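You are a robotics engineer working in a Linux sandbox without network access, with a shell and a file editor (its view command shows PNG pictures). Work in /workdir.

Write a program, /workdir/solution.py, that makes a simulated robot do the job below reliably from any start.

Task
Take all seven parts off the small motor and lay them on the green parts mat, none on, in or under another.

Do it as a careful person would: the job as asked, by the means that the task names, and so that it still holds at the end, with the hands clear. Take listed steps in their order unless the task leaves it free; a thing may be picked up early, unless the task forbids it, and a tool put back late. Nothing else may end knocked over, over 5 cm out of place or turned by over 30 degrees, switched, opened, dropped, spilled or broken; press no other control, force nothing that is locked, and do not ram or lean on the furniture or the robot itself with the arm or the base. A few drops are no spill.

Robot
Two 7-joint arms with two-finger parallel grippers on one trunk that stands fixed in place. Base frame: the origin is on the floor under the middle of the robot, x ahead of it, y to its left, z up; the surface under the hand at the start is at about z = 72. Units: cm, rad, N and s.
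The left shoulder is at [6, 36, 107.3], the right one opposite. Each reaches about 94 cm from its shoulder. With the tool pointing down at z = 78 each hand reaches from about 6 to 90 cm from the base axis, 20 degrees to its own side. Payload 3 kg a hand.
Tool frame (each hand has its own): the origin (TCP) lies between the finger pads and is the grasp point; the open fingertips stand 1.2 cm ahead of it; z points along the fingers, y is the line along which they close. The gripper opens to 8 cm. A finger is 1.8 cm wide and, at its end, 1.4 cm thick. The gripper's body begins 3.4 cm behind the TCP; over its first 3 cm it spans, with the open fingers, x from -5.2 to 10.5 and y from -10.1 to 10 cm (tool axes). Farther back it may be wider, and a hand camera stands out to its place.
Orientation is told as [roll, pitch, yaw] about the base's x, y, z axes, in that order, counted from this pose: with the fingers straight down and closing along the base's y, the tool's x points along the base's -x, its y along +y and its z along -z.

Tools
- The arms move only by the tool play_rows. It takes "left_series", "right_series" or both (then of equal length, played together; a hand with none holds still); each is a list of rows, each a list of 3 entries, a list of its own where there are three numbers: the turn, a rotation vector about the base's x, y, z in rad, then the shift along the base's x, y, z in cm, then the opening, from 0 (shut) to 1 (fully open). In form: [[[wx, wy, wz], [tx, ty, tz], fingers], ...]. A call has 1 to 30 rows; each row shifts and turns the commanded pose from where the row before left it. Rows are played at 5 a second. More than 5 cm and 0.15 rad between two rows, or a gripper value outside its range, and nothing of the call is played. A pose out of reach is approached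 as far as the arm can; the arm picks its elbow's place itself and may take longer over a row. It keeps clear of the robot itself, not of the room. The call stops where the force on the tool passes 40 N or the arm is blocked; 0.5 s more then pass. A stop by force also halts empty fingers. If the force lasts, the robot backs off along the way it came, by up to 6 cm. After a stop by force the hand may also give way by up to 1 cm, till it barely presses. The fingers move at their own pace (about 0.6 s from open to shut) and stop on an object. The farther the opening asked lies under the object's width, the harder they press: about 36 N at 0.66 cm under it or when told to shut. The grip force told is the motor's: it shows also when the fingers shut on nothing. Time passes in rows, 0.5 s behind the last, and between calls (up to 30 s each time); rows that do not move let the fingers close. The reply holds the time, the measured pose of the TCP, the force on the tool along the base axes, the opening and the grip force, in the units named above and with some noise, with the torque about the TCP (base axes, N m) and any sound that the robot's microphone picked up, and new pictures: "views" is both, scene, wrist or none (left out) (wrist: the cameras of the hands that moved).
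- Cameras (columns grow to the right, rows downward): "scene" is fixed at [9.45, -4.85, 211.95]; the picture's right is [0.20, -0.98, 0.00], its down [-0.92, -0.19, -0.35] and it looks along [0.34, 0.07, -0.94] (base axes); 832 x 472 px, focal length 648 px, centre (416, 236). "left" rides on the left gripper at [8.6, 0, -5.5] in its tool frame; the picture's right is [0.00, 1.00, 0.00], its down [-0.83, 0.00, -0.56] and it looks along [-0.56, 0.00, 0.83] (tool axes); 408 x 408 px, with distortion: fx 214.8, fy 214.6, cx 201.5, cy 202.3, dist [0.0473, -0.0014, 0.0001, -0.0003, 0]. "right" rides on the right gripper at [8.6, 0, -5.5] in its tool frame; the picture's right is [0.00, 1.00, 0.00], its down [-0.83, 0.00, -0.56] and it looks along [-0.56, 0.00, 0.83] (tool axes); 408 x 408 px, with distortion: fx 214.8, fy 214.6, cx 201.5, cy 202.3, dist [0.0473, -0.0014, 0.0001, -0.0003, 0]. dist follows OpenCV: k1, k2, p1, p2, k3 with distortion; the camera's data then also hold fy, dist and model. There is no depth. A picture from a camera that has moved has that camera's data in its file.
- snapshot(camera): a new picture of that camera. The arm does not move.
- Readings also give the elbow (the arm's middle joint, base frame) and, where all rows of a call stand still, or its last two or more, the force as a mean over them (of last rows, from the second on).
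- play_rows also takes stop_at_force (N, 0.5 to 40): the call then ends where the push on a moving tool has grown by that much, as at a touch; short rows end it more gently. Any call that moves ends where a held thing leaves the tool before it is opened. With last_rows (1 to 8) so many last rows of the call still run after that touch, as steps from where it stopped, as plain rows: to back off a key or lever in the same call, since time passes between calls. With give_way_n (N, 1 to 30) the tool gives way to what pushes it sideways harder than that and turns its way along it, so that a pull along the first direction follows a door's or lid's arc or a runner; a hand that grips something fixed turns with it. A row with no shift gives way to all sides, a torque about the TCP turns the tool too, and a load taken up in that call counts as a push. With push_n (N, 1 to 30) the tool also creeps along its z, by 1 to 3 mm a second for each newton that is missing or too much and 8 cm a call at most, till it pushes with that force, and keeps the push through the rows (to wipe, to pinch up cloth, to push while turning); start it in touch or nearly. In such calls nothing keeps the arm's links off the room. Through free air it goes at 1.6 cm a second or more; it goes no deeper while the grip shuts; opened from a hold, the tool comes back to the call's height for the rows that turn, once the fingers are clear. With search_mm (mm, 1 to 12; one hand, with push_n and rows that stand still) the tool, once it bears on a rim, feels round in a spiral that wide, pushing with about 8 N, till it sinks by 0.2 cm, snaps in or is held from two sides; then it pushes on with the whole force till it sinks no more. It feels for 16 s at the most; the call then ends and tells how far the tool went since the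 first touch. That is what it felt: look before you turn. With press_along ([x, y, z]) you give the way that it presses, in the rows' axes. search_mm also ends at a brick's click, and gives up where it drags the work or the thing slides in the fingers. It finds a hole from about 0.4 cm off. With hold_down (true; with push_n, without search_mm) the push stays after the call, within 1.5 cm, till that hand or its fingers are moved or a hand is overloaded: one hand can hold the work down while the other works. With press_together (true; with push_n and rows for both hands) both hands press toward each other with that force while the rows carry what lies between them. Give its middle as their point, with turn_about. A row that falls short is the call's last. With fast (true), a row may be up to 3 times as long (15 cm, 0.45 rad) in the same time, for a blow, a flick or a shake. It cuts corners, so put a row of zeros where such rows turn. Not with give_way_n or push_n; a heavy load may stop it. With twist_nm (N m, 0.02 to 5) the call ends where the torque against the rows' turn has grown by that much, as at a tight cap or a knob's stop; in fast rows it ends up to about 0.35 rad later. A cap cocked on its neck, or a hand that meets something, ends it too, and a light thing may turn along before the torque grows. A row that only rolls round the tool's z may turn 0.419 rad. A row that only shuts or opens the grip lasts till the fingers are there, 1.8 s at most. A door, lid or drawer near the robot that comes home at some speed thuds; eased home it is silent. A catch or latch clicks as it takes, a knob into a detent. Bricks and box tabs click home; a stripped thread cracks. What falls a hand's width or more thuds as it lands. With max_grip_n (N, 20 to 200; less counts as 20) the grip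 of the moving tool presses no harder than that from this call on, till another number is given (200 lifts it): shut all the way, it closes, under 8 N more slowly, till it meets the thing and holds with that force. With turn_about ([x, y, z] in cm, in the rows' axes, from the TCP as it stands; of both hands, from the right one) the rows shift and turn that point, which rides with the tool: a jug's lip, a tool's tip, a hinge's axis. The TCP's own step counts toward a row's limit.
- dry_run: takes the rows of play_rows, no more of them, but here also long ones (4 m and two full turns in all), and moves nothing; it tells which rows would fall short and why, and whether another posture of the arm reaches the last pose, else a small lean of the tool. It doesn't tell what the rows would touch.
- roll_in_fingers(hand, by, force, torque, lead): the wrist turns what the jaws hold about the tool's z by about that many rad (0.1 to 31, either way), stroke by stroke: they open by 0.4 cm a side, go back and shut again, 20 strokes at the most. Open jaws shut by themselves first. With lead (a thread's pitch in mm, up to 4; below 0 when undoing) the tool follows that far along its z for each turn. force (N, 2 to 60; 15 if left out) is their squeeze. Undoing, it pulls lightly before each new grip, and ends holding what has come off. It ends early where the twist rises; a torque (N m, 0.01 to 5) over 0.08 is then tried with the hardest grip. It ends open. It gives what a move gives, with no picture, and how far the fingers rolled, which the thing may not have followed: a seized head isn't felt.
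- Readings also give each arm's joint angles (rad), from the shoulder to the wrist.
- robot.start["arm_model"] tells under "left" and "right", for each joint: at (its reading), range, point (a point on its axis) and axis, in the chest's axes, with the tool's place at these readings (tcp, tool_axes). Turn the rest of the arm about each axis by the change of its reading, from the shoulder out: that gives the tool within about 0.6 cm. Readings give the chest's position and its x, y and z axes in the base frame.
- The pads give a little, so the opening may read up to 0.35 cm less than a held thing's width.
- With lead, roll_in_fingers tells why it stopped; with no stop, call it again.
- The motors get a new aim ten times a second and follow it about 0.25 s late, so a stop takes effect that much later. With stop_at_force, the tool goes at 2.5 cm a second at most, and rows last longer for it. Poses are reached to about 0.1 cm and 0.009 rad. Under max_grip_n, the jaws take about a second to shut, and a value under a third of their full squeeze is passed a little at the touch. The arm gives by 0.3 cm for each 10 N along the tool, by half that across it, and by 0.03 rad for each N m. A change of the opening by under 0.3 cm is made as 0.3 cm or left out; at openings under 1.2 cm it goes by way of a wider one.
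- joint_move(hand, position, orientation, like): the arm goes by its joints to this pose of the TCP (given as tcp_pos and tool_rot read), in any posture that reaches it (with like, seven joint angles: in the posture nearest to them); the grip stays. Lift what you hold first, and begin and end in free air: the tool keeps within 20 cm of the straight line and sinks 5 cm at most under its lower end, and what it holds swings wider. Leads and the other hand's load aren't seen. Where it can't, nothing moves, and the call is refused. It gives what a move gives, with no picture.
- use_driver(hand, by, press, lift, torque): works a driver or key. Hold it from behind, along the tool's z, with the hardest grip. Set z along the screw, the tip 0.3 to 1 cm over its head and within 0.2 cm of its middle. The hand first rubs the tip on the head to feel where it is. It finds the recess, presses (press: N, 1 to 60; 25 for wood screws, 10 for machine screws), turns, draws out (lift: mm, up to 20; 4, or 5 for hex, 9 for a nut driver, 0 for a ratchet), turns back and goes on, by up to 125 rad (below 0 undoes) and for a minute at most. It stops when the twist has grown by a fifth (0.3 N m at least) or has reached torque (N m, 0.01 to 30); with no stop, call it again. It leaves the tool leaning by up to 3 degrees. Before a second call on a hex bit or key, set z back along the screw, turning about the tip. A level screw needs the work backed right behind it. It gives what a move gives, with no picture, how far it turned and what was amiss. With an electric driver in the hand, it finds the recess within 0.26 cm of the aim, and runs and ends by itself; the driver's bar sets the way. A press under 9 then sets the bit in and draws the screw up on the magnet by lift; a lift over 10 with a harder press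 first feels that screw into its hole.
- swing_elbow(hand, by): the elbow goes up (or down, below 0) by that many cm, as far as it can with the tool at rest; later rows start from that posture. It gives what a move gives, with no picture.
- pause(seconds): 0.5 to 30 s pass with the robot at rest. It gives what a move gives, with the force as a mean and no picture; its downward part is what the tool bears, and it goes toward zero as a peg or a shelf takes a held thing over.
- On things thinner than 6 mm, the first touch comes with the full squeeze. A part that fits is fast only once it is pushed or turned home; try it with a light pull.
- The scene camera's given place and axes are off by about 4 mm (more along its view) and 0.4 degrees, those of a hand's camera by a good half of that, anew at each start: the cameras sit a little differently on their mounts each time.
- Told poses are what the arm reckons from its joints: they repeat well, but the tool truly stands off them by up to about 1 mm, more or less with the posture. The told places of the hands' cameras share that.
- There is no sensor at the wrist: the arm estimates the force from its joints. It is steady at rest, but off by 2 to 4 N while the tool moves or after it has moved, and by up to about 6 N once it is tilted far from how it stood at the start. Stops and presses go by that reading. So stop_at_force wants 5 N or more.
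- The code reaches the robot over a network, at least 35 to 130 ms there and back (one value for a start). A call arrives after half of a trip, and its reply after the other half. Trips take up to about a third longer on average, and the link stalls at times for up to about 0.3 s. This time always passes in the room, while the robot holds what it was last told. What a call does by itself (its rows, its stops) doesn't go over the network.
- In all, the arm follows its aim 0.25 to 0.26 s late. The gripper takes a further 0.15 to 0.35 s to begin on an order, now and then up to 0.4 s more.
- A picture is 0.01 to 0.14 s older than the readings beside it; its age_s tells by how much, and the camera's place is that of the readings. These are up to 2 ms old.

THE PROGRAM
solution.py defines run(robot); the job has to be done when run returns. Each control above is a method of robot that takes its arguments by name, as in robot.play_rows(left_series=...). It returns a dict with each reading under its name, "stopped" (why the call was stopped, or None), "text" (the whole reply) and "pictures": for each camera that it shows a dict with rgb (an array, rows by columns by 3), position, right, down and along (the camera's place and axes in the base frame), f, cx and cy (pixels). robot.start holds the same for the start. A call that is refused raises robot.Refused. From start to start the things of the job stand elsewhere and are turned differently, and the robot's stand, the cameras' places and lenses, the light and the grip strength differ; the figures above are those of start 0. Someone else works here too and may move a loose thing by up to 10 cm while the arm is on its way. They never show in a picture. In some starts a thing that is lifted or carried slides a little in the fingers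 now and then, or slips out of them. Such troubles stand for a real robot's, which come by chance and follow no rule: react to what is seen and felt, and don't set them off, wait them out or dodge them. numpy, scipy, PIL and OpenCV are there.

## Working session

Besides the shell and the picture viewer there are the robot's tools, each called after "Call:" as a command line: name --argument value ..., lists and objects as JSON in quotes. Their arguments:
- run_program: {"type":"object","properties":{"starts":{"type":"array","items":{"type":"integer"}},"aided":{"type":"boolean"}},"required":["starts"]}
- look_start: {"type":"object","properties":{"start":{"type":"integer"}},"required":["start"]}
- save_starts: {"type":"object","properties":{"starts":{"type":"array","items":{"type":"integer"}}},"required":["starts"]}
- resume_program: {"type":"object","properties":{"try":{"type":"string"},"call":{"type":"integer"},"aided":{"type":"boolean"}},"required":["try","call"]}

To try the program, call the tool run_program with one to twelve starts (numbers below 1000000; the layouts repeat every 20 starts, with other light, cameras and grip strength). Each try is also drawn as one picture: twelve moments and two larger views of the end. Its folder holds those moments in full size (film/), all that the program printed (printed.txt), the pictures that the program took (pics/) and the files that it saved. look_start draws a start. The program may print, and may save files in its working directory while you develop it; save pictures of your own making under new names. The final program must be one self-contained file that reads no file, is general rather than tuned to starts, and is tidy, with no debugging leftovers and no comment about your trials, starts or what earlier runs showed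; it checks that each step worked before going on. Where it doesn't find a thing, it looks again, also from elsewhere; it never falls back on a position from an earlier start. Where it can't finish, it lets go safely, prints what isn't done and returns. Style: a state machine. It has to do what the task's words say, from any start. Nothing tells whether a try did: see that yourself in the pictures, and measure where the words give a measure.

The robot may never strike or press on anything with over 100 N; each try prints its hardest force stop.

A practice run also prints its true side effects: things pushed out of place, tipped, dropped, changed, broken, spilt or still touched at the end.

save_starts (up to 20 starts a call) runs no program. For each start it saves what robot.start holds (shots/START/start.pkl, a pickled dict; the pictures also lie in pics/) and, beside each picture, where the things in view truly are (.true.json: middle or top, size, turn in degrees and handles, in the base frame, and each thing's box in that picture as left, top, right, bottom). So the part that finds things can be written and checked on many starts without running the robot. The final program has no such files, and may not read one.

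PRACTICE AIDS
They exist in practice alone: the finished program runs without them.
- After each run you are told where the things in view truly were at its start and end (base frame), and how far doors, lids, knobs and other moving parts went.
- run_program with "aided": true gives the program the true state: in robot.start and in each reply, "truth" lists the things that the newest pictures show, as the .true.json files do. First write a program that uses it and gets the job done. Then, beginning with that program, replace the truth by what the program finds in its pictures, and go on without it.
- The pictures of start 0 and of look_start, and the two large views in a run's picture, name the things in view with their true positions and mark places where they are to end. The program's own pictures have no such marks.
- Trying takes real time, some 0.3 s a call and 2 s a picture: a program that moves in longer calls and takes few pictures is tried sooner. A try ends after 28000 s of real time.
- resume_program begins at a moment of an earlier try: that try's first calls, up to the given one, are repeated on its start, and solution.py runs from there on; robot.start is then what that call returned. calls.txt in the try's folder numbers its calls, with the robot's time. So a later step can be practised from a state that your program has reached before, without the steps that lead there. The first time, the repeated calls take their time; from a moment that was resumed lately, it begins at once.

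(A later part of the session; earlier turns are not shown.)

Call:
run_program --starts '[42,43,44,45,46,47,48,49,50,51,38,39]' --aided true

```text
start 42: the program ran to its end; ended at 1275 s after 640 calls; force stops 0; side effects: none; picture: runs/025_start42/film.png
truly, at the start (base frame, cm): green parts mat top [46.6, -10.5, 72.4], turned -90.0 degrees; copper head gasket middle [47.2, 22.0, 80.1], turned -90.0 degrees; finned head middle [48.6, 22.0, 82.4], turned -90.0 degrees; short cam housing middle [48.6, 22.0, 86.2], turned -90.0 degrees; black head bolt middle [45.4, 25.2, 84.0], turned -90.0 degrees; black head bolt middle [45.4, 18.8, 84.0], turned -90.0 degrees; black head bolt middle [51.8, 25.2, 84.0], turned -90.0 degrees; black head bolt middle [51.8, 18.8, 84.0], turned -90.0 degrees; tee socket wrench middle [45.6, 43.0, 78.0], turned 0.0 degrees; leaflet middle [76.7, 14.0, 85.3], turned -95.0 degrees
truly, at the end (base frame, cm): green parts mat top [46.6, -10.5, 72.4], turned -90.0 degrees; copper head gasket middle [43.7, 8.9, 72.8], turned -74.0 degrees; finned head middle [48.9, -3.9, 74.6], turned -94.0 degrees; short cam housing middle [36.8, -13.7, 74.0], turned -90.0 degrees; black head bolt middle [53.4, -17.0, 73.0], turned 46.0 degrees; black head bolt middle [57.4, 2.0, 73.0], turned 59.0 degrees; black head bolt middle [56.3, -14.2, 73.0], turned 49.0 degrees; black head bolt middle [50.5, -20.0, 73.0], turned -170.0 degrees
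Trouble with the finned head: stopped in row 7 (left hand): the held thing left the tool; the commanded pose is now the measured one
Trouble with the gasket: released
Trouble with the gasket: the fingers missed it
Trouble with the gasket: the hand cannot get at it
Trouble with the finned head: something is in the way of the fingers
Trouble with the bolt: the fingers missed it
Trouble with the bolt: stopped in row 13 (right hand): the arm was blocked; the commanded pose is now the measured one
Not done. Not lying by itself on the mat: bolt, gasket

start 43: the program ran to its end; ended at 1287 s after 545 calls; force stops 0; side effects: none; picture: runs/025_start43/film.png
truly, at the start (base frame, cm): green parts mat top [51.6, -10.5, 72.4], turned -90.0 degrees; finned head middle [53.6, 22.0, 82.4], turned -90.0 degrees; short cam housing middle [53.6, 22.0, 86.2], turned -90.0 degrees; black head bolt middle [50.4, 25.2, 84.0], turned -90.0 degrees; black head bolt middle [50.4, 18.8, 84.0], turned -90.0 degrees; black head bolt middle [56.8, 25.2, 84.0], turned -90.0 degrees; black head bolt middle [56.8, 18.8, 84.0], turned -90.0 degrees; tee socket wrench middle [50.6, 43.0, 78.0], turned 0.0 degrees
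truly, at the end (base frame, cm): green parts mat top [51.6, -10.5, 72.4], turned -90.0 degrees; copper head gasket middle [54.2, 10.1, 72.8], turned -90.0 degrees; finned head middle [57.8, -0.2, 74.6], turned -90.0 degrees; short cam housing middle [42.0, -13.5, 74.0], turned -91.0 degrees; black head bolt middle [58.3, -17.1, 73.0], turned 49.0 degrees; black head bolt middle [52.8, -22.7, 73.0], turned 43.0 degrees; black head bolt middle [61.2, -14.2, 73.0], turned 51.0 degrees; black head bolt middle [55.5, -19.8, 73.0], turned 46.0 degrees
Trouble with the gasket: released
Trouble with the gasket: the fingers missed it
Trouble with the gasket: the fingers missed it
Trouble with the gasket: released
Trouble with the gasket: the hand cannot get at it
Not done. Not lying by itself on the mat: finned head, gasket

start 44: the program ran to its end; ended at 2032 s after 1162 calls; force stops 2, the hardest at 40 N; side effects: none; picture: runs/025_start44/film.png
truly, at the start (base frame, cm): green parts mat top [46.6, -15.5, 72.4], turned -90.0 degrees; finned head middle [48.6, 17.0, 82.4], turned -90.0 degrees; short cam housing middle [48.6, 17.0, 86.2], turned -90.0 degrees; black head bolt middle [45.4, 20.2, 84.0], turned -90.0 degrees; black head bolt middle [45.4, 13.8, 84.0], turned -90.0 degrees; black head bolt middle [51.8, 20.2, 84.0], turned -90.0 degrees; black head bolt middle [51.8, 13.8, 84.0], turned -90.0 degrees; tee socket wrench middle [45.6, 38.0, 78.0], turned 0.0 degrees; leaflet middle [72.7, 23.1, 85.3], turned -84.0 degrees
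truly, at the end (base frame, cm): 
Trouble with the cam housing: released
Trouble with the cam housing: released
Trouble with the cam housing: released
Trouble with the bolt: something is in the way of the fingers
Trouble with the bolt: the hand fell short
Trouble with the bolt: the hand fell short
Trouble with the bolt: the hand fell short
Trouble with the bolt: something is in the way of the fingers
Trouble with the bolt: stopped in row 7 (right hand): the arm was blocked; the commanded pose is now the measured one
Trouble with the bolt: stopped in row 7 (right hand): the arm was blocked (forearm on something outside); the commanded pose is now the measured one
Not done. Not lying by itself on the mat: bolt, bolt, finned head, gasket

start 45: the program ran to its end; ended at 760 s after 315 calls; force stops 0; side effects: none; picture: runs/025_start45/film.png
truly, at the start (base frame, cm): green parts mat top [46.6, -10.5, 72.4], turned -90.0 degrees; copper head gasket middle [47.2, 22.0, 80.1], turned -90.0 degrees; finned head middle [48.6, 22.0, 82.4], turned -90.0 degrees; short cam housing middle [48.6, 22.0, 86.2], turned -90.0 degrees; black head bolt middle [45.4, 25.2, 84.0], turned -90.0 degrees; black head bolt middle [45.4, 18.8, 84.0], turned -90.0 degrees; black head bolt middle [51.8, 25.2, 84.0], turned -90.0 degrees; black head bolt middle [51.8, 18.8, 84.0], turned -90.0 degrees; tee socket wrench middle [45.6, 43.0, 78.0], turned 0.0 degrees; leaflet middle [73.9, 25.1, 85.3], turned -86.0 degrees
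truly, at the end (base frame, cm): green parts mat top [46.6, -10.5, 72.4], turned -90.0 degrees; copper head gasket middle [37.7, 0.9, 72.5], turned -90.0 degrees; finned head middle [39.0, -12.2, 74.6], turned -90.0 degrees; short cam housing middle [50.9, -2.8, 74.0], turned -90.0 degrees; black head bolt middle [53.5, -17.2, 73.0], turned 46.0 degrees; black head bolt middle [47.9, -22.7, 73.0], turned 39.0 degrees; black head bolt middle [56.3, -14.3, 73.0], turned 47.0 degrees; black head bolt middle [50.6, -19.7, 73.0], turned 43.0 degrees
Trouble with the cam housing: released
Trouble with the cam housing: released
Trouble with the cam housing: released
All seven parts lie apart on the mat.

start 46: the program ran to its end; ended at 871 s after 357 calls; force stops 1, the hardest at 40 N; side effects: none; picture: runs/025_start46/film.png
truly, at the start (base frame, cm): green parts mat top [46.6, -10.5, 72.4], turned -90.0 degrees; copper head gasket middle [47.2, 22.0, 80.1], turned -90.0 degrees; finned head middle [48.6, 22.0, 82.4], turned -90.0 degrees; short cam housing middle [48.6, 22.0, 86.2], turned -90.0 degrees; black head bolt middle [45.4, 25.2, 84.0], turned -90.0 degrees; black head bolt middle [45.4, 18.8, 84.0], turned -90.0 degrees; black head bolt middle [51.8, 25.2, 84.0], turned -90.0 degrees; black head bolt middle [51.8, 18.8, 84.0], turned -90.0 degrees; tee socket wrench middle [45.6, 43.0, 78.0], turned 0.0 degrees; leaflet middle [72.4, 30.6, 85.3], turned -103.0 degrees
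truly, at the end (base frame, cm): green parts mat top [46.6, -10.5, 72.4], turned -90.0 degrees; copper head gasket middle [48.1, 10.4, 72.9], turned -82.0 degrees; finned head middle [52.7, -0.2, 74.6], turned -90.0 degrees; short cam housing middle [39.4, -6.3, 74.0], turned -89.0 degrees; black head bolt middle [53.2, -17.2, 73.0], turned 46.0 degrees; black head bolt middle [47.7, -22.7, 73.0], turned 40.0 degrees; black head bolt middle [56.4, -14.1, 73.0], turned 49.0 degrees; black head bolt middle [50.7, -20.0, 73.0], turned 44.0 degrees
Trouble with the cam housing: stopped in row 17 (left hand): the held thing left the tool; the commanded pose is now the measured one
Trouble with the gasket: released
Trouble with the gasket: the hand cannot get at it
Trouble with the gasket: the hand cannot get at it
Not done. Not lying by itself on the mat: finned head, gasket

start 47: the program ran to its end; ended at 780 s after 313 calls; force stops 0; side effects: none; picture: runs/025_start47/film.png
truly, at the start (base frame, cm): green parts mat top [51.6, -15.5, 72.4], turned -90.0 degrees; copper head gasket middle [52.2, 17.0, 80.1], turned -90.0 degrees; finned head middle [53.6, 17.0, 82.4], turned -90.0 degrees; short cam housing middle [53.6, 17.0, 86.2], turned -90.0 degrees; black head bolt middle [50.4, 20.2, 84.0], turned -90.0 degrees; black head bolt middle [50.4, 13.8, 84.0], turned -90.0 degrees; black head bolt middle [56.8, 20.2, 84.0], turned -90.0 degrees; black head bolt middle [56.8, 13.8, 84.0], turned -90.0 degrees; tee socket wrench middle [50.6, 38.0, 78.0], turned 0.0 degrees
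truly, at the end (base frame, cm): green parts mat top [51.6, -15.5, 72.4], turned -90.0 degrees; copper head gasket middle [42.9, -3.9, 72.5], turned 89.0 degrees; finned head middle [57.7, -4.9, 74.6], turned -90.0 degrees; short cam housing middle [41.8, -18.6, 74.0], turned -90.0 degrees; black head bolt middle [58.3, -22.0, 73.0], turned 46.0 degrees; black head bolt middle [52.7, -27.8, 73.0], turned 40.0 degrees; black head bolt middle [61.3, -19.0, 73.0], turned 47.0 degrees; black head bolt middle [55.7, -25.0, 73.0], turned 43.0 degrees
Trouble with the gasket: released
Trouble with the gasket: released
Trouble with the gasket: released
All seven parts lie apart on the mat.

start 48: the program ran to its end; ended at 936 s after 384 calls; force stops 0; side effects: none; picture: runs/025_start48/film.png
truly, at the start (base frame, cm): green parts mat top [56.6, -20.5, 72.4], turned -90.0 degrees; copper head gasket middle [57.2, 12.0, 80.1], turned -90.0 degrees; finned head middle [58.6, 12.0, 82.4], turned -90.0 degrees; short cam housing middle [58.6, 12.0, 86.2], turned -90.0 degrees; black head bolt middle [55.4, 15.2, 84.0], turned -90.0 degrees; black head bolt middle [55.4, 8.8, 84.0], turned -90.0 degrees; black head bolt middle [61.8, 15.2, 84.0], turned -90.0 degrees; black head bolt middle [61.8, 8.8, 84.0], turned -90.0 degrees; tee socket wrench middle [55.6, 33.0, 78.0], turned 0.0 degrees
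truly, at the end (base frame, cm): green parts mat top [56.6, -20.5, 72.4], turned -90.0 degrees; copper head gasket middle [49.6, -9.0, 72.5], turned 89.0 degrees; finned head middle [64.5, -10.0, 74.6], turned -90.0 degrees; short cam housing middle [46.8, -23.5, 74.0], turned -90.0 degrees; black head bolt middle [63.4, -27.2, 73.0], turned 46.0 degrees; black head bolt middle [57.7, -32.8, 73.0], turned 41.0 degrees; black head bolt middle [66.0, -24.3, 73.0], turned 46.0 degrees; black head bolt middle [60.4, -29.8, 73.0], turned 44.0 degrees; leaflet middle [85.4, 18.2, 85.3], turned -89.0 degrees
Trouble with the cam housing: stopped in row 14 (left hand): the held thing left the tool; the commanded pose is now the measured one
Trouble with the gasket: released
Trouble with the gasket: the hand fell short
Trouble with the gasket: released
Trouble with the gasket: released
All seven parts lie apart on the mat.

start 49: the program ran to its end; ended at 1381 s after 579 calls; force stops 4, the hardest at 40 N; side effects: none; picture: runs/025_start49/film.png
truly, at the start (base frame, cm): green parts mat top [41.6, -15.5, 72.4], turned -90.0 degrees; copper head gasket middle [42.2, 17.0, 80.1], turned -90.0 degrees; finned head middle [43.6, 17.0, 82.4], turned -90.0 degrees; short cam housing middle [43.6, 17.0, 86.2], turned -90.0 degrees; black head bolt middle [40.4, 20.2, 84.0], turned -90.0 degrees; black head bolt middle [40.4, 13.8, 84.0], turned -90.0 degrees; black head bolt middle [46.8, 20.2, 84.0], turned -90.0 degrees; black head bolt middle [46.8, 13.8, 84.0], turned -90.0 degrees; tee socket wrench middle [40.6, 38.0, 78.0], turned 0.0 degrees; leaflet middle [73.2, 19.4, 85.3], turned -92.0 degrees
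truly, at the end (base frame, cm): green parts mat top [41.6, -15.5, 72.4], turned -90.0 degrees; copper head gasket middle [42.4, 5.0, 72.8], turned -91.0 degrees; finned head middle [41.9, -7.0, 74.6], turned -90.0 degrees; short cam housing middle [31.8, -18.9, 74.0], turned -90.0 degrees; black head bolt middle [48.3, -22.4, 73.0], turned 40.0 degrees; black head bolt middle [42.7, -28.2, 73.0], turned 34.0 degrees; black head bolt middle [51.2, -19.3, 73.0], turned 43.0 degrees; black head bolt middle [45.5, -25.2, 73.0], turned 37.0 degrees
Trouble with the gasket: released
Trouble with the gasket: stopped in row 6 (left hand): the force on the tool passed its limit at 40 N (the readings are from after the stop); the commanded pose is now the measured one
Trouble with the finned head: the fingers missed it
Trouble with the cam housing: something is in the way of the fingers
Trouble with the cam housing: something is in the way of the fingers
Trouble with the cam housing: something is in the way of the fingers
Not done. Not lying by itself on the mat: gasket

start 50: the program ran to its end; ended at 1125 s after 476 calls; force stops 1, the hardest at 40 N; side effects: none; picture: runs/025_start50/film.png
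truly, at the start (base frame, cm): green parts mat top [46.6, -25.5, 72.4], turned -90.0 degrees; copper head gasket middle [47.2, 7.0, 80.1], turned -90.0 degrees; finned head middle [48.6, 7.0, 82.4], turned -90.0 degrees; short cam housing middle [48.6, 7.0, 86.2], turned -90.0 degrees; black head bolt middle [45.4, 10.2, 84.0], turned -90.0 degrees; black head bolt middle [45.4, 3.8, 84.0], turned -90.0 degrees; black head bolt middle [51.8, 10.2, 84.0], turned -90.0 degrees; black head bolt middle [51.8, 3.8, 84.0], turned -90.0 degrees; tee socket wrench middle [45.6, 28.0, 78.0], turned 0.0 degrees; leaflet middle [74.5, 12.5, 85.3], turned -79.0 degrees
truly, at the end (base frame, cm): 
Trouble with the finned head: released
Trouble with the finned head: something is in the way of the fingers
Trouble with the finned head: something is in the way of the fingers
Trouble with the finned head: the fingers missed it
Trouble with the finned head: stopped in row 5 (left hand): the force on the tool passed its limit at 40 N (the readings are from after the stop); the commanded pose is now the measured one
Trouble with the finned head: something is in the way of the fingers
Trouble with the finned head: something is in the way of the fingers
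Trouble with the finned head: something is in the way of the fingers
Trouble with the finned head: something is in the way of the fingers
Not done. Not lying by itself on the mat: finned head, gasket

start 51: the program ran to its end; ended at 737 s after 320 calls; force stops 0; side effects: none; picture: runs/025_start51/film.png
truly, at the start (base frame, cm): green parts mat top [51.6, -10.5, 72.4], turned -90.0 degrees; copper head gasket middle [52.2, 22.0, 80.1], turned -90.0 degrees; finned head middle [53.6, 22.0, 82.4], turned -90.0 degrees; short cam housing middle [53.6, 22.0, 86.2], turned -90.0 degrees; black head bolt middle [50.4, 25.2, 84.0], turned -90.0 degrees; black head bolt middle [50.4, 18.8, 84.0], turned -90.0 degrees; black head bolt middle [56.8, 25.2, 84.0], turned -90.0 degrees; black head bolt middle [56.8, 18.8, 84.0], turned -90.0 degrees; tee socket wrench middle [50.6, 43.0, 78.0], turned 0.0 degrees
truly, at the end (base frame, cm): 
Trouble with the cam housing: released
Trouble with the cam housing: released
Trouble with the cam housing: released
All seven parts lie apart on the mat.

start 38: the program ran to its end; ended at 733 s after 319 calls; force stops 0; side effects: sg housing was dropped, not set down; picture: runs/025_start38/film.png
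truly, at the start (base frame, cm): green parts mat top [46.6, -10.5, 72.4], turned -90.0 degrees; copper head gasket middle [47.2, 22.0, 80.1], turned -90.0 degrees; finned head middle [48.6, 22.0, 82.4], turned -90.0 degrees; short cam housing middle [48.6, 22.0, 86.2], turned -90.0 degrees; black head bolt middle [45.4, 25.2, 84.0], turned -90.0 degrees; black head bolt middle [45.4, 18.8, 84.0], turned -90.0 degrees; black head bolt middle [51.8, 25.2, 84.0], turned -90.0 degrees; black head bolt middle [51.8, 18.8, 84.0], turned -90.0 degrees; tee socket wrench middle [45.6, 43.0, 78.0], turned 0.0 degrees; leaflet middle [71.9, 17.1, 85.3], turned -76.0 degrees
truly, at the end (base frame, cm): 
Trouble with the cam housing: released
Trouble with the cam housing: released
Trouble with the cam housing: released
All seven parts lie apart on the mat.

start 39: the program ran to its end; ended at 734 s after 313 calls; force stops 0; side effects: sg housing was dropped, not set down; picture: runs/025_start39/film.png
truly, at the start (base frame, cm): green parts mat top [56.6, -20.5, 72.4], turned -90.0 degrees; copper head gasket middle [57.2, 12.0, 80.1], turned -90.0 degrees; finned head middle [58.6, 12.0, 82.4], turned -90.0 degrees; short cam housing middle [58.6, 12.0, 86.2], turned -90.0 degrees; black head bolt middle [55.4, 15.2, 84.0], turned -90.0 degrees; black head bolt middle [55.4, 8.8, 84.0], turned -90.0 degrees; black head bolt middle [61.8, 15.2, 84.0], turned -90.0 degrees; black head bolt middle [61.8, 8.8, 84.0], turned -90.0 degrees; tee socket wrench middle [55.6, 33.0, 78.0], turned 0.0 degrees
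truly, at the end (base frame, cm): green parts mat top [56.6, -20.5, 72.4], turned -90.0 degrees; copper head gasket middle [47.5, -9.1, 72.5], turned -91.0 degrees; finned head middle [62.3, -9.8, 74.6], turned -90.0 degrees; short cam housing middle [46.8, -23.4, 74.0], turned 90.0 degrees; black head bolt middle [63.3, -27.0, 73.0], turned 47.0 degrees; black head bolt middle [57.6, -32.4, 73.0], turned 42.0 degrees; black head bolt middle [66.1, -24.1, 73.0], turned 48.0 degrees; black head bolt middle [60.5, -29.8, 73.0], turned 44.0 degrees
Trouble with the cam housing: released
Trouble with the cam housing: released
Trouble with the cam housing: released
All seven parts lie apart on the mat.
```

```bash
cd /workdir; cat > dev/brief.sh <<'E'
#!/bin/bash
# from the first trouble on
awk '/TROUBLE/{f=1} f' $1 | grep -v "^  \[.*\] \(snap\|t=\)\|   TRUE [a-z]" | grep -v "== \(check_mat\|plan_move\|grasp\|back_off\|find_part\|put_off\|lay_part\)\|    match\|possible_plans [1-9]" | sed "s/('bolt', [^)]*)/b/g; s/ yaw 0.0 tilt 0 \[/ [/; s/ [0-9.]*s$//; s/missing \[[^]]*\]/mat/; s/draw_//; s/  */ /g; s/'//g" | uniq | cut -c1-${2:-170}
E
for s in 43 46 49; do echo "##### $s"; dev/brief.sh runs/025_start$s/log.txt | head -48; done
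```

```text
##### 43
 TROUBLE the fingers missed it
 mat [b, b, b, (casting, [58.6, 0.1], 154), b, (None, [41.1, -10.7], 148)]
== move_aside finned head
== find_stray gasket
 sweep gasket 0.82 [40.14 -6.56 74.52] yaw 10.9 tilt 28 [0.81 0.81 0.83 0.82]
 sweep gasket 0.86 [40.09 -6.6 74.93] yaw 11.0 tilt 28 [0.86 0.86 0.82 0.84]
 FOUND gasket [-13.54 -28.63 74.86] yaw 11.0 tilt 28 TRUE [([-14.9, -28.8, 74.7], -82.0, 28)]
 PLAN [ 0. -3.35 0.6 ] w 2.1 place [40.4 -9.29 76.99] angles [ 0.48 0.1 -2.95] lev 0.49 spot [44.18 0.93] turn -0.17
 TROUBLE the fingers missed it
 mat [b, b, b, (casting, [58.6, 0.1], 154), b, (None, [41.1, -10.7], 148)]
== move_aside finned head
== find_stray gasket
 sweep gasket 0.82 [40.15 -6.53 74.52] yaw 11.0 tilt 28 [0.8 0.81 0.83 0.82]
 sweep gasket 0.86 [40.08 -6.58 74.91] yaw 11.1 tilt 28 [0.86 0.86 0.83 0.84]
 FOUND gasket [-13.55 -28.61 74.84] yaw 11.1 tilt 28 TRUE [([-14.9, -28.8, 74.7], -82.0, 28)]
 PLAN [3.35 0. 0.6 ] w 2.1 place [43.25 -5.67 75.78] angles [ 0.1 0.02 -1.37] lev 0.49 spot [44.18 0.86] turn -0.17
CASE-END ok tries 3
CASE 2 gasket released at d=10 dx=2
 mat [b, b, b, (None, [57.8, 0.7], 164), b, (casting, [41.5, -14.0], 104)]
== move_aside finned head
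CASE-TRUE [([1.6, -12.9, 74.6], -82.0, 20)]
== find_stray gasket
 sweep gasket 0.83 [56.61 9.28 74.25] yaw 7.2 tilt 22 [0.81 0.82 0.84 0.81]
 sweep gasket 0.86 [56.55 9.21 74.62] yaw 7.5 tilt 22 [0.86 0.87 0.85 0.85]
 FOUND gasket [ 2.92 -12.82 74.55] yaw 7.5 tilt 22 TRUE [([1.6, -12.9, 74.6], -82.0, 20)]
 TROUBLE the hand cannot get at it
 mat [b, b, b, (None, [57.8, 0.6], 164), b, (casting, [41.5, -14.0], 103)]
== find_stray finned head
 sweep head 0.91 [57.76 -0.17 76.6 ] yaw -0.5 tilt 0 [0.9 0.91 0.91 0.9 ]
 sweep head_underside 0.62 [56.45 9.35 74.64] yaw 48.5 tilt 20 [0.62 0.6 0.61 0.56]
 sweep head 0.91 [57.78 -0.18 76.83] yaw -0.4 tilt 0 [0.91 0.9 0.91 0.89]
 sweep head_underside 0.56 [56.47 -0.09 76.91] yaw 63.2 tilt 9 [0.55 0.58 0.39 0.43]
 FOUND finned head [ 4.13 -22.17 74.6 ] yaw -0.4 tilt 0 TRUE [([4.2, -22.2, 74.6], -90.0, 0)]
 PLAN [0.05 3.35 0.3 ] w 2.2 place [57.86 3.17 77.14] angles [-0. 0.59 -3.15] lev 0.01 spot [57.65 -0.2 ] turn 0.01
 mat [b, b, b, (None, [57.6, 0.6], 164), b, (casting, [41.5, -14.0], 102)]
== find_stray finned head
 sweep head 0.91 [57.72 -0.13 76.6 ] yaw 0.1 tilt 0 [0.89 0.91 0.91 0.9 ]
 sweep head_underside 0.00 None 
 sweep head 0.91 [57.74 -0.15 76.83] yaw 0.1 tilt 1 [0.9 0.91 0.91 0.91]
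 sweep head_underside 0.56 [56.45 -0.05 76.99] yaw 61.8 tilt 12 [0.4 0.4 0.57 0.54]
 FOUND finned head [ 4.08 -22.14 74.61] yaw 0.1 tilt 1 TRUE [([4.2, -22.1, 74.6], -90.0, 0)]
 PLAN [0.05 3.35 0.3 ] w 2.2 place [57.78 3.19 77.15] angles [-0.01 0.59 -3.14] lev 0.01 spot [57.56 -0.13] turn -0.00
 mat [b, b, b, (None, [57.6, 0.8], 162), b, (casting, [41.5, -14.0], 104)]
== find_stray finned head
 sweep head 0.91 [57.65 0.03 76.55] yaw -0.3 tilt 0 [0.9 0.91 0.91 0.9 ]
 sweep head_underside 0.00 None 
 sweep head 0.91 [57.67 0.03 76.83] yaw -0.4 tilt 0 [0.9 0.91 0.9 0.91]
 sweep head_underside 0.56 [56.37 0.1 76.95] yaw 60.8 tilt 12 [0.43 0.4 0.57 0.56]
##### 46
 TROUBLE stopped in row 17 (left hand): the held thing left the tool; the commanded pose is now the measured one
 mat yaw 0.5 tilt 0 [b, b, b, b, (casting, [39.0, -6.6], 107)]
 FOUND finned head [-0.05 -0.01 82.38] yaw 0.7 tilt 0 TRUE [([-0.0, -0.1, 82.4], -90.0, 0)]
 PLAN [0.05 3.35 0.3 ] w 2.2 place [48.6 25.45 84.9 ] angles [ 0. 0.6 -3.13] lev 0.00 spot [52.79 0.08] turn -0.00
 mat [b, b, b, (casting, [53.1, 0.3], 163), b, (casting, [39.1, -6.6], 109)]
 FOUND gasket [-0.02 -0.02 80.08] yaw 0.6 tilt 0 TRUE [([-1.4, -0.0, 80.1], -90.0, 0)]
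 PLAN [-6.4 0. 0.6] w 2.6 place [42.22 22.03 80.75] angles [0. 0. 0.01] lev 0.00 spot [ 38.98 -18.97] turn -0.01
CASE 1 gasket released at d=12 dx=2
 mat [b, b, b, (None, [52.6, 0.6], 162), b, (casting, [39.1, -6.8], 101)]
== move_aside finned head
CASE-TRUE [([1.0, -13.3, 74.2], -92.0, 28)]
== find_stray gasket
 sweep gasket 0.84 [51.04 8.79 74.08] yaw -1.4 tilt 28 [0.79 0.82 0.85 0.81]
 sweep gasket 0.86 [51.04 8.79 74.27] yaw -1.0 tilt 28 [0.84 0.87 0.85 0.82]
 FOUND gasket [ 2.4 -13.36 74.2 ] yaw -1.0 tilt 28 TRUE [([1.0, -13.3, 74.2], -92.0, 28)]
 TROUBLE the hand cannot get at it
 mat yaw 0.4 tilt 0 [b, b, b, (None, [52.6, 0.7], 162), b, (casting, [39.1, -6.7], 100)]
== find_stray finned head
 sweep head 0.92 [52.71 0.22 76.89] yaw 1.3 tilt 1 [0.92 0.92 0.92 0.91]
 sweep head_underside 0.56 [51.32 0.21 76.9 ] yaw 34.7 tilt 21 [0.47 0.49 0.59 0.54]
 sweep head 0.91 [52.71 0.21 76.84] yaw 1.2 tilt 0 [0.92 0.9 0.9 0.9 ]
 sweep head_underside 0.56 [51.45 0.26 77.01] yaw 60.4 tilt 15 [0.55 0.57 0.42 0.44]
 FOUND finned head [ 4.06 -21.89 74.61] yaw 1.2 tilt 0 TRUE [([4.1, -22.0, 74.6], -89.0, 0)]
 PLAN [0.05 3.35 0.3 ] w 2.2 place [52.69 3.56 77.16] angles [-0.01 0.6 -3.12] lev 0.01 spot [52.7 0.04] turn -0.01
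 mat [b, b, b, (None, [52.4, 0.7], 161), b, (casting, [39.0, -6.7], 100)]
== find_stray finned head
 sweep head 0.92 [52.65 0.26 76.86] yaw 0.7 tilt 1 [0.91 0.92 0.92 0.91]
 sweep head_underside 0.52 [49.56 10.79 73.78] yaw 46.8 tilt 21 [0.54 0.5 0.44 0.51]
 sweep head 0.91 [52.64 0.25 76.82] yaw 0.7 tilt 0 [0.9 0.91 0.91 0.92]
 sweep head_underside 0.54 [51.21 0.27 76.6 ] yaw 67.1 tilt 9 [0.44 0.43 0.56 0.51]
 FOUND finned head [ 3.99 -21.85 74.59] yaw 0.7 tilt 0 TRUE [([4.1, -21.9, 74.6], -90.0, 0)]
 PLAN [0.05 3.35 0.3 ] w 2.2 place [52.65 3.59 77.14] angles [-0.01 0.6 -3.13] lev 0.01 spot [52.78 -0.24] turn -0.01
 mat [b, b, b, (None, [49.4, 7.0], 16), (casting, [52.7, -0.4], 144), b, (casting, [39.1, -6.7], 100)]
CASE-END on mat
== find_stray gasket
 sweep gasket 0.86 [49.52 10.55 72.89] yaw 8.8 tilt 4 [0.85 0.86 0.85 0.84]
 sweep gasket 0.87 [49.52 10.57 72.96] yaw 8.6 tilt 5 [0.85 0.87 0.88 0.87]
 FOUND gasket [ 0.88 -11.53 72.88] yaw 8.6 tilt 5 TRUE [([-0.5, -11.7, 72.9], -82.0, 5)]
 possible_plans 0
 TROUBLE the hand cannot get at it
 mat yaw 0.4 tilt 0 [b, b, b, (None, [52.4, 0.4], 160), b, (casting, [39.0, -6.8], 101)]
##### 49
 TROUBLE stopped in row 6 (left hand): the force on the tool passed its limit at 40 N (the readings are from after the stop); the commanded pose is now the measured one
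 mat [b, b, b, b, (None, [47.3, -4.6], 162), (casting, [31.2, -19.7], 102)]
== find_stray finned head
 sweep head 0.90 [47.56 -5.23 76.57] yaw -0.4 tilt 0 [0.9 0.9 0.9 0.89]
 sweep head_underside 0.00 None 
 sweep head 0.91 [47.58 -5.22 76.86] yaw -0.4 tilt 0 [0.91 0.91 0.91 0.9 ]
 sweep head_underside 0.54 [46.23 -5.2 76.92] yaw 29.5 tilt 13 [0.55 0.54 0.39 0.46]
 FOUND finned head [ 3.97 -22.3 74.64] yaw -0.4 tilt 0 TRUE [([4.1, -22.4, 74.6], -90.0, 0)]
 PLAN [0.05 3.35 0.3 ] w 2.2 place [47.66 -1.87 77.17] angles [-0. 0.59 -3.15] lev 0.01 spot [47.48 -5.34] turn 0.01
 mat [b, b, b, b, (None, [47.1, -4.6], 163), (casting, [31.2, -19.7], 103)]
== find_stray finned head
 sweep head 0.90 [47.39 -5.19 76.58] yaw 0.1 tilt 0 [0.89 0.9 0.9 0.9 ]
 sweep head_underside 0.49 [43.87 4.51 73.48] yaw 47.6 tilt 48 [0.54 0.43 0.36 0.45]
 sweep head 0.91 [47.43 -5.19 76.88] yaw 0.1 tilt 0 [0.9 0.91 0.91 0.92]
 sweep head_underside 0.55 [46.07 -5.17 76.94] yaw 30.0 tilt 13 [0.46 0.39 0.54 0.56]
 FOUND finned head [ 3.81 -22.27 74.65] yaw 0.1 tilt 0 TRUE [([3.9, -22.3, 74.6], -90.0, 0)]
 PLAN [0.05 3.35 0.3 ] w 2.2 place [47.47 -1.84 77.18] angles [-0. 0.59 -3.14] lev 0.01 spot [47.63 -5.36] turn -0.00
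 mat [b, b, b, b, (None, [47.3, -4.6], 163), (casting, [31.2, -19.6], 103)]
== find_stray finned head
 sweep head 0.90 [47.63 -5.22 76.58] yaw -0.0 tilt 1 [0.89 0.9 0.9 0.9 ]
 sweep head_underside 0.54 [43.47 5.31 73.47] yaw 53.3 tilt 13 [0.46 0.5 0.53 0.55]
 sweep head 0.91 [47.64 -5.22 76.87] yaw 0.1 tilt 0 [0.9 0.91 0.91 0.92]
 sweep head_underside 0.56 [46.23 -5.14 76.76] yaw 26.6 tilt 9 [0.45 0.43 0.56 0.56]
 FOUND finned head [ 4.03 -22.3 74.64] yaw 0.1 tilt 0 TRUE [([4.1, -22.4, 74.6], -90.0, 0)]
 PLAN [0.05 3.35 0.3 ] w 2.2 place [47.69 -1.87 77.17] angles [-0. 0.59 -3.14] lev 0.01 spot [47.48 -5.31] turn -0.00
 mat [b, b, b, b, (None, [47.3, -4.5], 162), (casting, [31.2, -19.6], 102)]
== find_stray finned head
 sweep head 0.90 [47.65 -5.09 76.59] yaw -0.1 tilt 0 [0.89 0.9 0.9 0.9 ]
 sweep head_underside 0.49 [43.91 4.39 73.65] yaw 44.0 tilt 52 [0.54 0.4 0.34 0.44]
 sweep head 0.91 [47.66 -5.09 76.86] yaw -0.0 tilt 0 [0.9 0.91 0.91 0.91]
 sweep head_underside 0.56 [46.26 -5.01 76.79] yaw 26.8 tilt 8 [0.44 0.42 0.56 0.55]
 FOUND finned head [ 4.04 -22.17 74.64] yaw -0.0 tilt 0 TRUE [([4.1, -22.2, 74.6], -90.0, 0)]
 PLAN [0.05 3.35 0.3 ] w 2.2 place [47.71 -1.75 77.17] angles [-0. 0.59 -3.14] lev 0.01 spot [47.48 -5.36] turn 0.00
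 TROUBLE the fingers missed it
 mat [b, b, b, b, (None, [43.8, 1.6], 19), (casting, [41.9, -7.5], 144), (casting, [31.3, -19.8], 100)]
CASE-END on mat
== find_stray gasket
 sweep gasket 0.84 [43.77 4.98 72.56] yaw -0.6 tilt 5 [0.82 0.84 0.84 0.82]
 sweep gasket 0.87 [43.77 4.95 72.95] yaw -0.7 tilt 4 [0.86 0.87 0.87 0.86]
 FOUND gasket [ 0.17 -12.13 72.88] yaw -0.7 tilt 4 TRUE [([-1.2, -12.1, 72.8], -91.0, 5)]
== move_aside gasket
== find_stray cam housing
 sweep housing 0.81 [41.77 -6.93 76.45] yaw -0.0 tilt 1 [0.78 0.8 0.81 0.77]
 sweep housing 0.80 [41.77 -6.95 76.85] yaw -0.0 tilt 0 [0.8 0.8 0.79 0.78]
 FOUND cam housing [ -1.83 -24.03 75.25] yaw -0.0 tilt 0 TRUE [([-11.8, -36.0, 74.0], -90.0, 0)]
 PLAN [-4. 0. -0.9] w 1.0 place [37.77 -6.95 75.95] angles [-0. 0. -1.57] lev 0.00 spot [ 41.71 -11.02] turn 0.00
 TROUBLE something is in the way of the fingers
 mat [b, b, b, b, (None, [43.8, 1.5], 19), (casting, [42.0, -7.5], 145), (casting, [31.3, -19.8], 101)]
```

```bash
cd /workdir; for s in 50 44; do echo "##### $s"; dev/brief.sh runs/025_start$s/log.txt | grep -v "sweep [a-z_]* 0.[0-5]" | head -64; done
```

```text
##### 50
 TROUBLE something is in the way of the fingers
 mat [b, b, b, b, (None, [39.9, -13.5], 135), (casting, [36.7, -29.4], 98)]
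== find_stray finned head
 sweep head_underside 0.92 [ 39.71 -12.98 76.89] yaw 83.1 tilt 0 [0.91 0.92 0.92 0.91]
 sweep head_underside 0.76 [ 39.67 -12.98 76.89] yaw 38.7 tilt 1 [0.75 0.76 0.74 0.73]
 FOUND finned head [ -8.95 -20.08 74.67] yaw 128.7 tilt 179 TRUE [([-8.8, -20.1, 74.6], -7.0, 180)]
 PLAN [-6.6 0. -1.7] w 3.0 place [ 43.77 -18.16 74.17] angles [-0.02 -0. -0.89] lev 0.02 spot [ 52.51 -16.09] turn 0.90
 TROUBLE something is in the way of the fingers
 mat [b, b, b, b, (None, [39.8, -13.4], 135), (casting, [36.7, -29.4], 99)]
== find_stray finned head
 sweep head_underside 0.92 [ 39.69 -12.99 76.93] yaw 82.9 tilt 0 [0.9 0.91 0.92 0.91]
 sweep head_underside 0.76 [ 39.66 -12.95 76.89] yaw 40.2 tilt 1 [0.75 0.76 0.74 0.72]
 FOUND finned head [ -8.97 -20.04 74.67] yaw 130.2 tilt 179 TRUE [([-8.8, -20.1, 74.6], -7.0, 180)]
 PLAN [ 6.6 0. -1.7] w 3.0 place [35.37 -7.93 74.15] angles [-0.01 0. -0.87] lev 0.01 spot [ 52.49 -15.82] turn 0.87
 TROUBLE the fingers missed it
 mat [b, b, b, b, (None, [40.6, -14.3], 139), (casting, [36.7, -29.4], 99)]
== find_stray finned head
 sweep head_underside 0.92 [ 40.53 -13.93 76.98] yaw -5.0 tilt 1 [0.89 0.92 0.91 0.91]
 sweep head_underside 0.76 [ 40.47 -13.92 76.89] yaw 39.3 tilt 1 [0.75 0.76 0.74 0.73]
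 FOUND finned head [ -8.14 -21.02 74.66] yaw 129.3 tilt 179 TRUE [([-8.0, -21.1, 74.6], -5.0, 180)]
 PLAN [-6.6 0. -1.7] w 3.0 place [ 44.64 -19.05 74.17] angles [-0.01 -0. -0.88] lev 0.01 spot [ 52.54 -17. ] turn 0.88
 TROUBLE stopped in row 5 (left hand): the force on the tool passed its limit at 40 N (the readings are from after the stop); the commanded pose is now the measured one
 mat [b, b, b, b, (None, [40.7, -14.3], 139), (casting, [36.7, -29.4], 99)]
== find_stray finned head
 sweep head_underside 0.78 [ 40.51 -13.92 76.76] yaw 40.6 tilt 5 [0.74 0.76 0.79 0.77]
 sweep head_underside 0.76 [ 40.48 -13.91 76.87] yaw 40.4 tilt 1 [0.76 0.77 0.73 0.72]
 FOUND finned head [ -8.14 -21.01 74.65] yaw 130.4 tilt 179 TRUE [([-8.0, -21.1, 74.6], -5.0, 180)]
 PLAN [ 6.6 0. -1.7] w 3.0 place [36.17 -8.92 74.12] angles [-0.02 -0. -0.87] lev 0.02 spot [ 52.54 -16.81] turn 0.87
 TROUBLE something is in the way of the fingers
 mat [b, b, b, b, (None, [40.7, -14.3], 139), (casting, [36.7, -29.4], 99)]
== find_stray finned head
 sweep head_underside 0.78 [ 40.51 -13.93 76.79] yaw 37.6 tilt 4 [0.74 0.76 0.79 0.77]
 sweep head_underside 0.76 [ 40.49 -13.91 76.88] yaw 39.8 tilt 1 [0.76 0.77 0.74 0.72]
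 FOUND finned head [ -8.15 -21. 74.65] yaw 129.8 tilt 179 TRUE [([-8.0, -21.1, 74.6], -5.0, 180)]
 PLAN [-6.6 0. -1.7] w 3.0 place [ 44.67 -19. 74.09] angles [-0.02 0.01 -0.88] lev 0.02 spot [ 52.48 -17.07] turn 0.88
 TROUBLE something is in the way of the fingers
 mat [b, b, b, b, (None, [40.7, -14.3], 138), (casting, [36.7, -29.4], 98)]
== find_stray finned head
 sweep head_underside 0.78 [ 40.53 -13.93 76.75] yaw 39.2 tilt 5 [0.74 0.76 0.79 0.78]
 sweep head_underside 0.76 [ 40.48 -13.92 76.88] yaw 39.1 tilt 1 [0.75 0.77 0.74 0.72]
 FOUND finned head [ -8.14 -21.01 74.66] yaw 129.1 tilt 179 TRUE [([-8.0, -21.1, 74.6], -5.0, 180)]
 PLAN [ 6.6 0. -1.7] w 3.0 place [36.29 -8.82 74.12] angles [-0.02 -0. -0.89] lev 0.02 spot [ 52.54 -17.06] turn 0.89
 TROUBLE something is in the way of the fingers
 mat [b, b, b, b, (None, [40.7, -14.3], 138), (casting, [36.7, -29.4], 99)]
== find_stray finned head
 sweep head_underside 0.92 [ 40.52 -13.93 76.88] yaw 84.7 tilt 0 [0.9 0.92 0.92 0.91]
 sweep head_underside 0.76 [ 40.5 -13.91 76.88] yaw 39.8 tilt 1 [0.75 0.76 0.74 0.73]
 FOUND finned head [ -8.11 -21.01 74.66] yaw 129.8 tilt 179 TRUE [([-8.0, -21.1, 74.6], -5.0, 180)]
 PLAN [-6.6 0. -1.7] w 3.0 place [ 44.72 -19.01 74.15] angles [-0.01 -0. -0.88] lev 0.01 spot [ 52.5 -16.88] turn 0.88
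 TROUBLE something is in the way of the fingers
 mat [b, b, b, b, (None, [40.7, -14.3], 139), (casting, [36.7, -29.4], 99)]
##### 44
 TROUBLE something is in the way of the fingers
 mat [(None, [52.7, -21.5], 19), b, b, (casting, [36.4, -18.5], 99)]
== find_bolt bolt
== find_stray bolt
 sweep bolt 0.82 [ 47.98 -27.76 72.06] yaw -48.0 tilt 13 [0.45 0.84 0.81 0.56]
 sweep bolt 0.65 [ 53.02 -22.26 71.47] yaw 144.6 tilt 21 [-0.12 0.64 0.66 -0.08]
 sweep bolt 0.60 [46.15 7.34 72.68] yaw 179.0 tilt 2 [0.56 0.62 0. 0.59]
 sweep bolt 0.64 [51.23 7.71 71.66] yaw -178.1 tilt 9 [ 0.66 -0.12 0.01 0.62]
 sweep bolt 0.61 [ 17.27 -18.32 76.69] yaw -87.1 tilt 22 [ 0.51 0.71 -0.11 -0.05]
 TROUBLE the hand fell short
 mat [(None, [52.7, -21.5], 19), b, b, (casting, [36.3, -18.6], 100)]
== find_bolt bolt
== find_stray bolt
 sweep bolt 0.83 [ 47.62 -27.66 71.54] yaw -52.0 tilt 13 [0.84 0.42 0.23 0.82]
 sweep bolt 0.62 [51.03 7.33 72.5 ] yaw 179.0 tilt 0 [0.57 0.62 0. 0.62]
 sweep bolt 0.64 [51.19 7.74 71.64] yaw 179.1 tilt 1 [ 0.65 -0.29 -0.03 0.62]
 sweep bolt 0.62 [ 17.31 -18.51 76.91] yaw -85.3 tilt 31 [ 0.5 0.75 -0.05 -0.05]
 TROUBLE the hand fell short
 mat [(None, [52.7, -21.5], 18), b, b, (casting, [36.4, -18.6], 99)]
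== find_bolt bolt
== find_stray bolt
 sweep bolt 0.66 [ 46.69 -28.29 81.6 ] yaw -48.4 tilt 13 [ 0.7 0.61 -0.15 0.19]
 sweep bolt 0.62 [45.83 7.04 75.15] yaw 176.8 tilt 19 [-0.22 0.61 0.63 -0.17]
 sweep bolt 0.64 [49.5 7.87 71.26] yaw -175.6 tilt 17 [ 0.65 -0.17 -0.17 0.62]
 sweep bolt 0.62 [ 17.3 -18.52 76.65] yaw -84.9 tilt 33 [ 0.49 0.75 0. -0. ]
 TROUBLE the hand fell short
 mat [(None, [52.8, -21.5], 18), b, b, (casting, [36.4, -18.6], 100)]
== find_bolt bolt
== find_stray bolt
 sweep bolt 0.81 [ 48.25 -27.31 70.88] yaw -44.3 tilt 20 [0.06 0.82 0.8 0.14]
 sweep bolt 0.76 [ 48.32 -28.25 71.63] yaw -55.7 tilt 11 [0.04 0.76 0.76 0.09]
 FOUND bolt [ -0.35 -45.31 71.33] yaw -55.7 tilt 11 TRUE [([3.8, -39.8, 73.0], 42.0, 87), ([-1.1, -45.0, 73.0], 37.0, 87), ([5.3, -38.2, 73.0], -132.0, 87), ([1.8, -41.8,
 PLAN [3.5 0. 0.5] w 0.8 place [ 50.21 -31.02 72.76] angles [-0.01 0.18 2.17] lev 0.18 spot [ 55.92 -18.9 ] turn 0.17
 TROUBLE something is in the way of the fingers
 mat [(None, [52.7, -21.5], 18), b, b, (casting, [36.4, -18.5], 99)]
== find_bolt bolt
== find_stray bolt
 sweep bolt 0.63 [ 54.1 -21.26 72.71] yaw -39.3 tilt 8 [0.56 0.65 0.6 0.59]
 sweep bolt 0.64 [ 52.61 -22.73 72.56] yaw -55.6 tilt 12 [0.65 0.25 0.35 0.62]
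 sweep bolt 0.77 [ 41.62 -19.12 73.1 ] yaw 89.7 tilt 19 [0.77 0.78 0.49 0.51]
 sweep bolt 0.65 [ 47.34 -24.63 77.24] yaw 127.5 tilt 6 [ 0. 0.66 -0.28 0.63]
 sweep bolt 0.72 [ 50.94 -24.76 73.18] yaw -54.6 tilt 2 [0.69 0. 0.67 0.74]
 sweep bolt 0.61 [ 50.38 -27.12 77.11] yaw -53.3 tilt 3 [ 0.74 -0.27 0.49 -0.3 ]
 sweep bolt 0.61 [ 63.86 -11.55 73.51] yaw 92.6 tilt 6 [0.65 0.57 0.02 0. ]
 sweep bolt 0.62 [51.23 7.34 72.82] yaw 179.4 tilt 1 [0.59 0.58 0.62 0.63]
 sweep bolt 0.64 [51.32 7.49 72.55] yaw -178.9 tilt 7 [0.64 0.4 0.48 0.64]
 sweep bolt 0.60 [45.52 6.86 74.52] yaw 179.1 tilt 1 [0.57 0.15 0. 0.62]
 sweep bolt 0.64 [50.06 7.96 70.95] yaw -171.0 tilt 29 [ 0.65 -0. -0.07 0.63]
 sweep bolt 0.65 [56.82 14.06 71.27] yaw 97.3 tilt 15 [0.23 0. 0.66 0.63]
 sweep bolt 0.62 [57.49 13.52 73.61] yaw 90.9 tilt 2 [0.63 0.56 0.61 0.32]
 mat [(None, [52.7, -21.5], 18), b, b, (casting, [36.3, -18.6], 99)]
== find_bolt bolt
== find_stray bolt
 sweep bolt 0.76 [ 48.25 -28.15 73.63] yaw -55.5 tilt 10 [0.38 0.79 0.44 0.74]
 FOUND bolt [ -0.49 -45.12 73.33] yaw -55.5 tilt 10 TRUE [([3.8, -39.8, 73.0], 42.0, 87), ([-1.1, -45.0, 73.0], 37.0, 87), ([5.3, -38.2, 73.0], -132.0, 87), ([1.8, -41.8,
 PLAN [-1. 0. 0.5] w 0.8 place [ 47.74 -27.41 74.29] angles [0.01 0.22 2.18] lev 0.18 spot [ 55.98 -18.92] turn 0.17
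 mat [b, (None, [52.8, -21.5], 19), b, (casting, [36.4, -18.5], 100)]
== find_bolt bolt
== find_stray bolt
 sweep bolt 0.62 [ 54.47 -20.7 70.92] yaw -30.3 tilt 26 [-0.02 0.6 0.64 0. ]
 sweep bolt 0.60 [ 55.83 -22.99 78.74] yaw -47.8 tilt 8 [0. 0.49 0.71 0.39]
 sweep bolt 0.63 [51.32 7.45 72.5 ] yaw 179.2 tilt 1 [0.58 0.56 0.64 0.61]
 sweep bolt 0.63 [51.12 7.72 71.76] yaw 178.3 tilt 4 [ 0.64 -0.22 -0.04 0.63]
 sweep bolt 0.63 [ 63.55 -11.8 72.61] yaw 92.0 tilt 4 [0.54 0.59 0.56 0.68]
```

```bash
cd /workdir; for s in 44 42; do echo "#### $s"; grep -B7 -A1 "TROUBLE.*blocked" runs/025_start$s/log.txt | grep -v snap | cut -c1-210; done; echo; for s in 42 46 48; do grep -B3 -A6 "TROUBLE.*left the tool" runs/025_start$s/log.txt | grep -v snap | cut -c1-170; echo; done
```

```text
#### 44
    sweep draw_bolt 0.62 [ 63.79 -11.9   73.27] yaw 91.2 tilt 3 [0.65 0.59 0.11 0.09] 0.7s
  [1042] t=1845.0 r play_13 p=[ 39.96 -34.89 102.04] a=[-0.   -0.   -1.53] w=7.98 F=[-0. -1. -0.] q367=[-0.38  0.99  1.78] 
  [1043] t=1846.4 r joint0 p=[ 39.93 -34.87 102.05] a=[ 0.   -0.01 -1.53] w=7.98 F=[-2. -2.  1.] q367=[0.01 0.96 1.56] 
  [1045] t=1848.5 r play_7 p=[ 39.97 -34.97 102.  ] a=[-0.01  0.    0.03] w=7.98 F=[-1. -1. -0.] q367=[-0.28  0.98  0.16] 
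  [1047] t=1852.6 r play_7 p=[ 40.03 -35.26 101.9 ] a=[0.   0.01 1.58] w=7.98 F=[-1. -1.  0.] q367=[-0.53  1.02 -1.25]  STOP=stopped in row 7 (right hand): the arm was blocked; the commanded pose is now the mea
   TROUBLE stopped in row 7 (right hand): the arm was blocked; the commanded pose is now the measured one
== back_off bolt
--
  [1144] t=2005.1 r play_7 p=[ 39.85 -34.94 101.95] a=[0.   0.   0.03] w=7.98 F=[-2. -1. -0.] q367=[-0.5   1.01  0.29] 
  [1145] t=2006.8 r joint0 p=[ 39.85 -34.91 101.98] a=[0.   0.   0.03] w=7.98 F=[-2. -2. -1.] q367=[ 0.04  0.96 -0.02] 
  [1147] t=2008.9 r play_7 p=[ 40.   -34.89 101.98] a=[0.  0.  1.6] w=7.98 F=[-1. -1.  0.] q367=[-0.28  0.97 -1.42] 
  [1149] t=2011.8 r play_7 p=[ 39.96 -35.1  101.92] a=[0.   0.   3.12] w=7.98 F=[-0. -1. -1.] q367=[-0.53  1.02 -2.79]  STOP=stopped in row 7 (right hand): the arm was blocked (forearm on something outside); th
   TROUBLE stopped in row 7 (right hand): the arm was blocked (forearm on something outside); the commanded pose is now the measured one
== back_off bolt
#### 42
  [621] t=1246.0 r play_7 p=[ 63.73 -24.21  84.17] a=[0.01 0.   0.2 ] w=8.0 F=[-0. -0.  1.] q367=[-0.42  0.64 -0.23] 
  [622] t=1247.4 r joint0 p=[ 63.76 -24.2   84.18] a=[0.01 0.   0.2 ] w=8.0 F=[ 1. -2.  1.] q367=[-0.03  0.61 -0.02] 
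  [624] t=1249.4 r play_7 p=[ 63.7  -24.26  84.17] a=[ 0.   -0.   -1.37] w=8.0 F=[0. 1. 1.] q367=[-0.32  0.62  1.41] 
    sweep draw_bolt 0.64 [ 63.57 -20.31  72.21] yaw 91.3 tilt 0 [0.68 0.59 0.53 0.58] 0.8s
  [626] t=1254.2 r play_13 p=[ 41.09 -31.41 100.96] a=[ 0.01 -0.   -1.46] w=8.0 F=[ 1. -0. -1.] q367=[-0.29  0.92  1.74]  STOP=stopped in row 13 (right hand): the arm was blocked; the commanded pose is now the 
   TROUBLE stopped in row 13 (right hand): the arm was blocked; the commanded pose is now the measured one
== back_off bolt

== lay_part finned head
  [178] t=474.2 l play_13 p=[50.08 17.75 88.06] a=[-0.01  0.59 -3.13] w=0.0 F=[-2.  2.  1.] q367=[ 0.1   0.2  -0.98]  STOP=stopped in row 7 (left hand): the held thing le
      TRUE head [48.6 19.3 82.4] yaw -91.0 tilt 0
   TROUBLE stopped in row 7 (left hand): the held thing left the tool; the commanded pose is now the measured one
== back_off finned head
  [179] t=475.7 l play_5 p=[50.08 17.73 96.97] a=[-0.01  0.59 -3.13] w=0.0 F=[-2.  0.  0.] q367=[ 0.07  0.17 -1.68] 
== check_mat finned head
  [180] t=478.7 l play_9 p=[ 40.5   -3.66 108.24] a=[-0.01  0.36  3.14] w=8.0 F=[-0.  2. -0.] q367=[ 0.24  0.82 -2.01] 
    missing [ 46.51 -10.71  72.4 ] yaw 0.0 tilt 0 [('bolt', [56.1, -14.1], 9), ('bolt', [53.1, -17.0], 10), ('bolt', [50.2, -19.9], 10), ('bolt', [47.6, -23.0], 10), ('ca

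== lay_part cam housing
  [164] t=454.9 l play_18 p=[ 33.2  -13.36  76.86] a=[ 0.01  0.   -1.56] w=0.0 F=[-0.  1. -0.] q367=[ 0.09  0.43 -0.39]  STOP=stopped in row 17 (left hand): the held thin
      TRUE housing [39.4 -6.3 74. ] yaw -89.0 tilt 0
   TROUBLE stopped in row 17 (left hand): the held thing left the tool; the commanded pose is now the measured one
== back_off cam housing
  [165] t=457.7 l play_11 p=[ 33.19 -13.34  96.95] a=[ 0.01 -0.   -1.56] w=0.0 F=[ 0.  1. -0.] q367=[ 0.17  0.84 -0.46] 
== check_mat cam housing
  [166] t=461.7 l play_14 p=[ 40.49  -3.65 108.27] a=[0.   0.36 3.14] w=7.98 F=[-0. -1. -1.] q367=[ 0.14  0.81 -2.  ] 
    missing [ 46.48 -10.57  72.4 ] yaw 0.5 tilt 0 [('bolt', [56.0, -13.9], 9), ('bolt', [52.9, -17.0], 10), ('bolt', [50.4, -19.9], 10), ('bolt', [47.5, -22.6], 9), ('cas

== lay_part cam housing
  [165] t=452.0 l play_18 p=[ 45.84 -15.    77.21] a=[ 0.   -0.   -1.57] w=0.0 F=[ 1.  2. -1.] q367=[ 0.14  0.6  -0.56]  STOP=stopped in row 14 (left hand): the held thin
      TRUE housing [ 51.5 -10.5  74. ] yaw -90.0 tilt 0
   TROUBLE stopped in row 14 (left hand): the held thing left the tool; the commanded pose is now the measured one
== back_off cam housing
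  [166] t=454.5 l play_10 p=[ 45.83 -14.98  97.01] a=[ 0.   -0.   -1.57] w=0.0 F=[ 0.  1. -1.] q367=[ 0.21  0.95 -0.6 ] 
== check_mat cam housing
  [167] t=458.3 l play_12 p=[ 50.59 -13.61 108.15] a=[ 0.    0.36 -3.14] w=7.99 F=[ 0.  1. -1.] q367=[ 0.37  0.93 -1.98] 
  [168] t=459.9 l joint0 p=[ 50.58 -13.61 108.2 ] a=[ 0.01  0.36 -3.14] w=7.99 F=[2. 2. 0.] q367=[-0.24  0.88 -2.09] 
```

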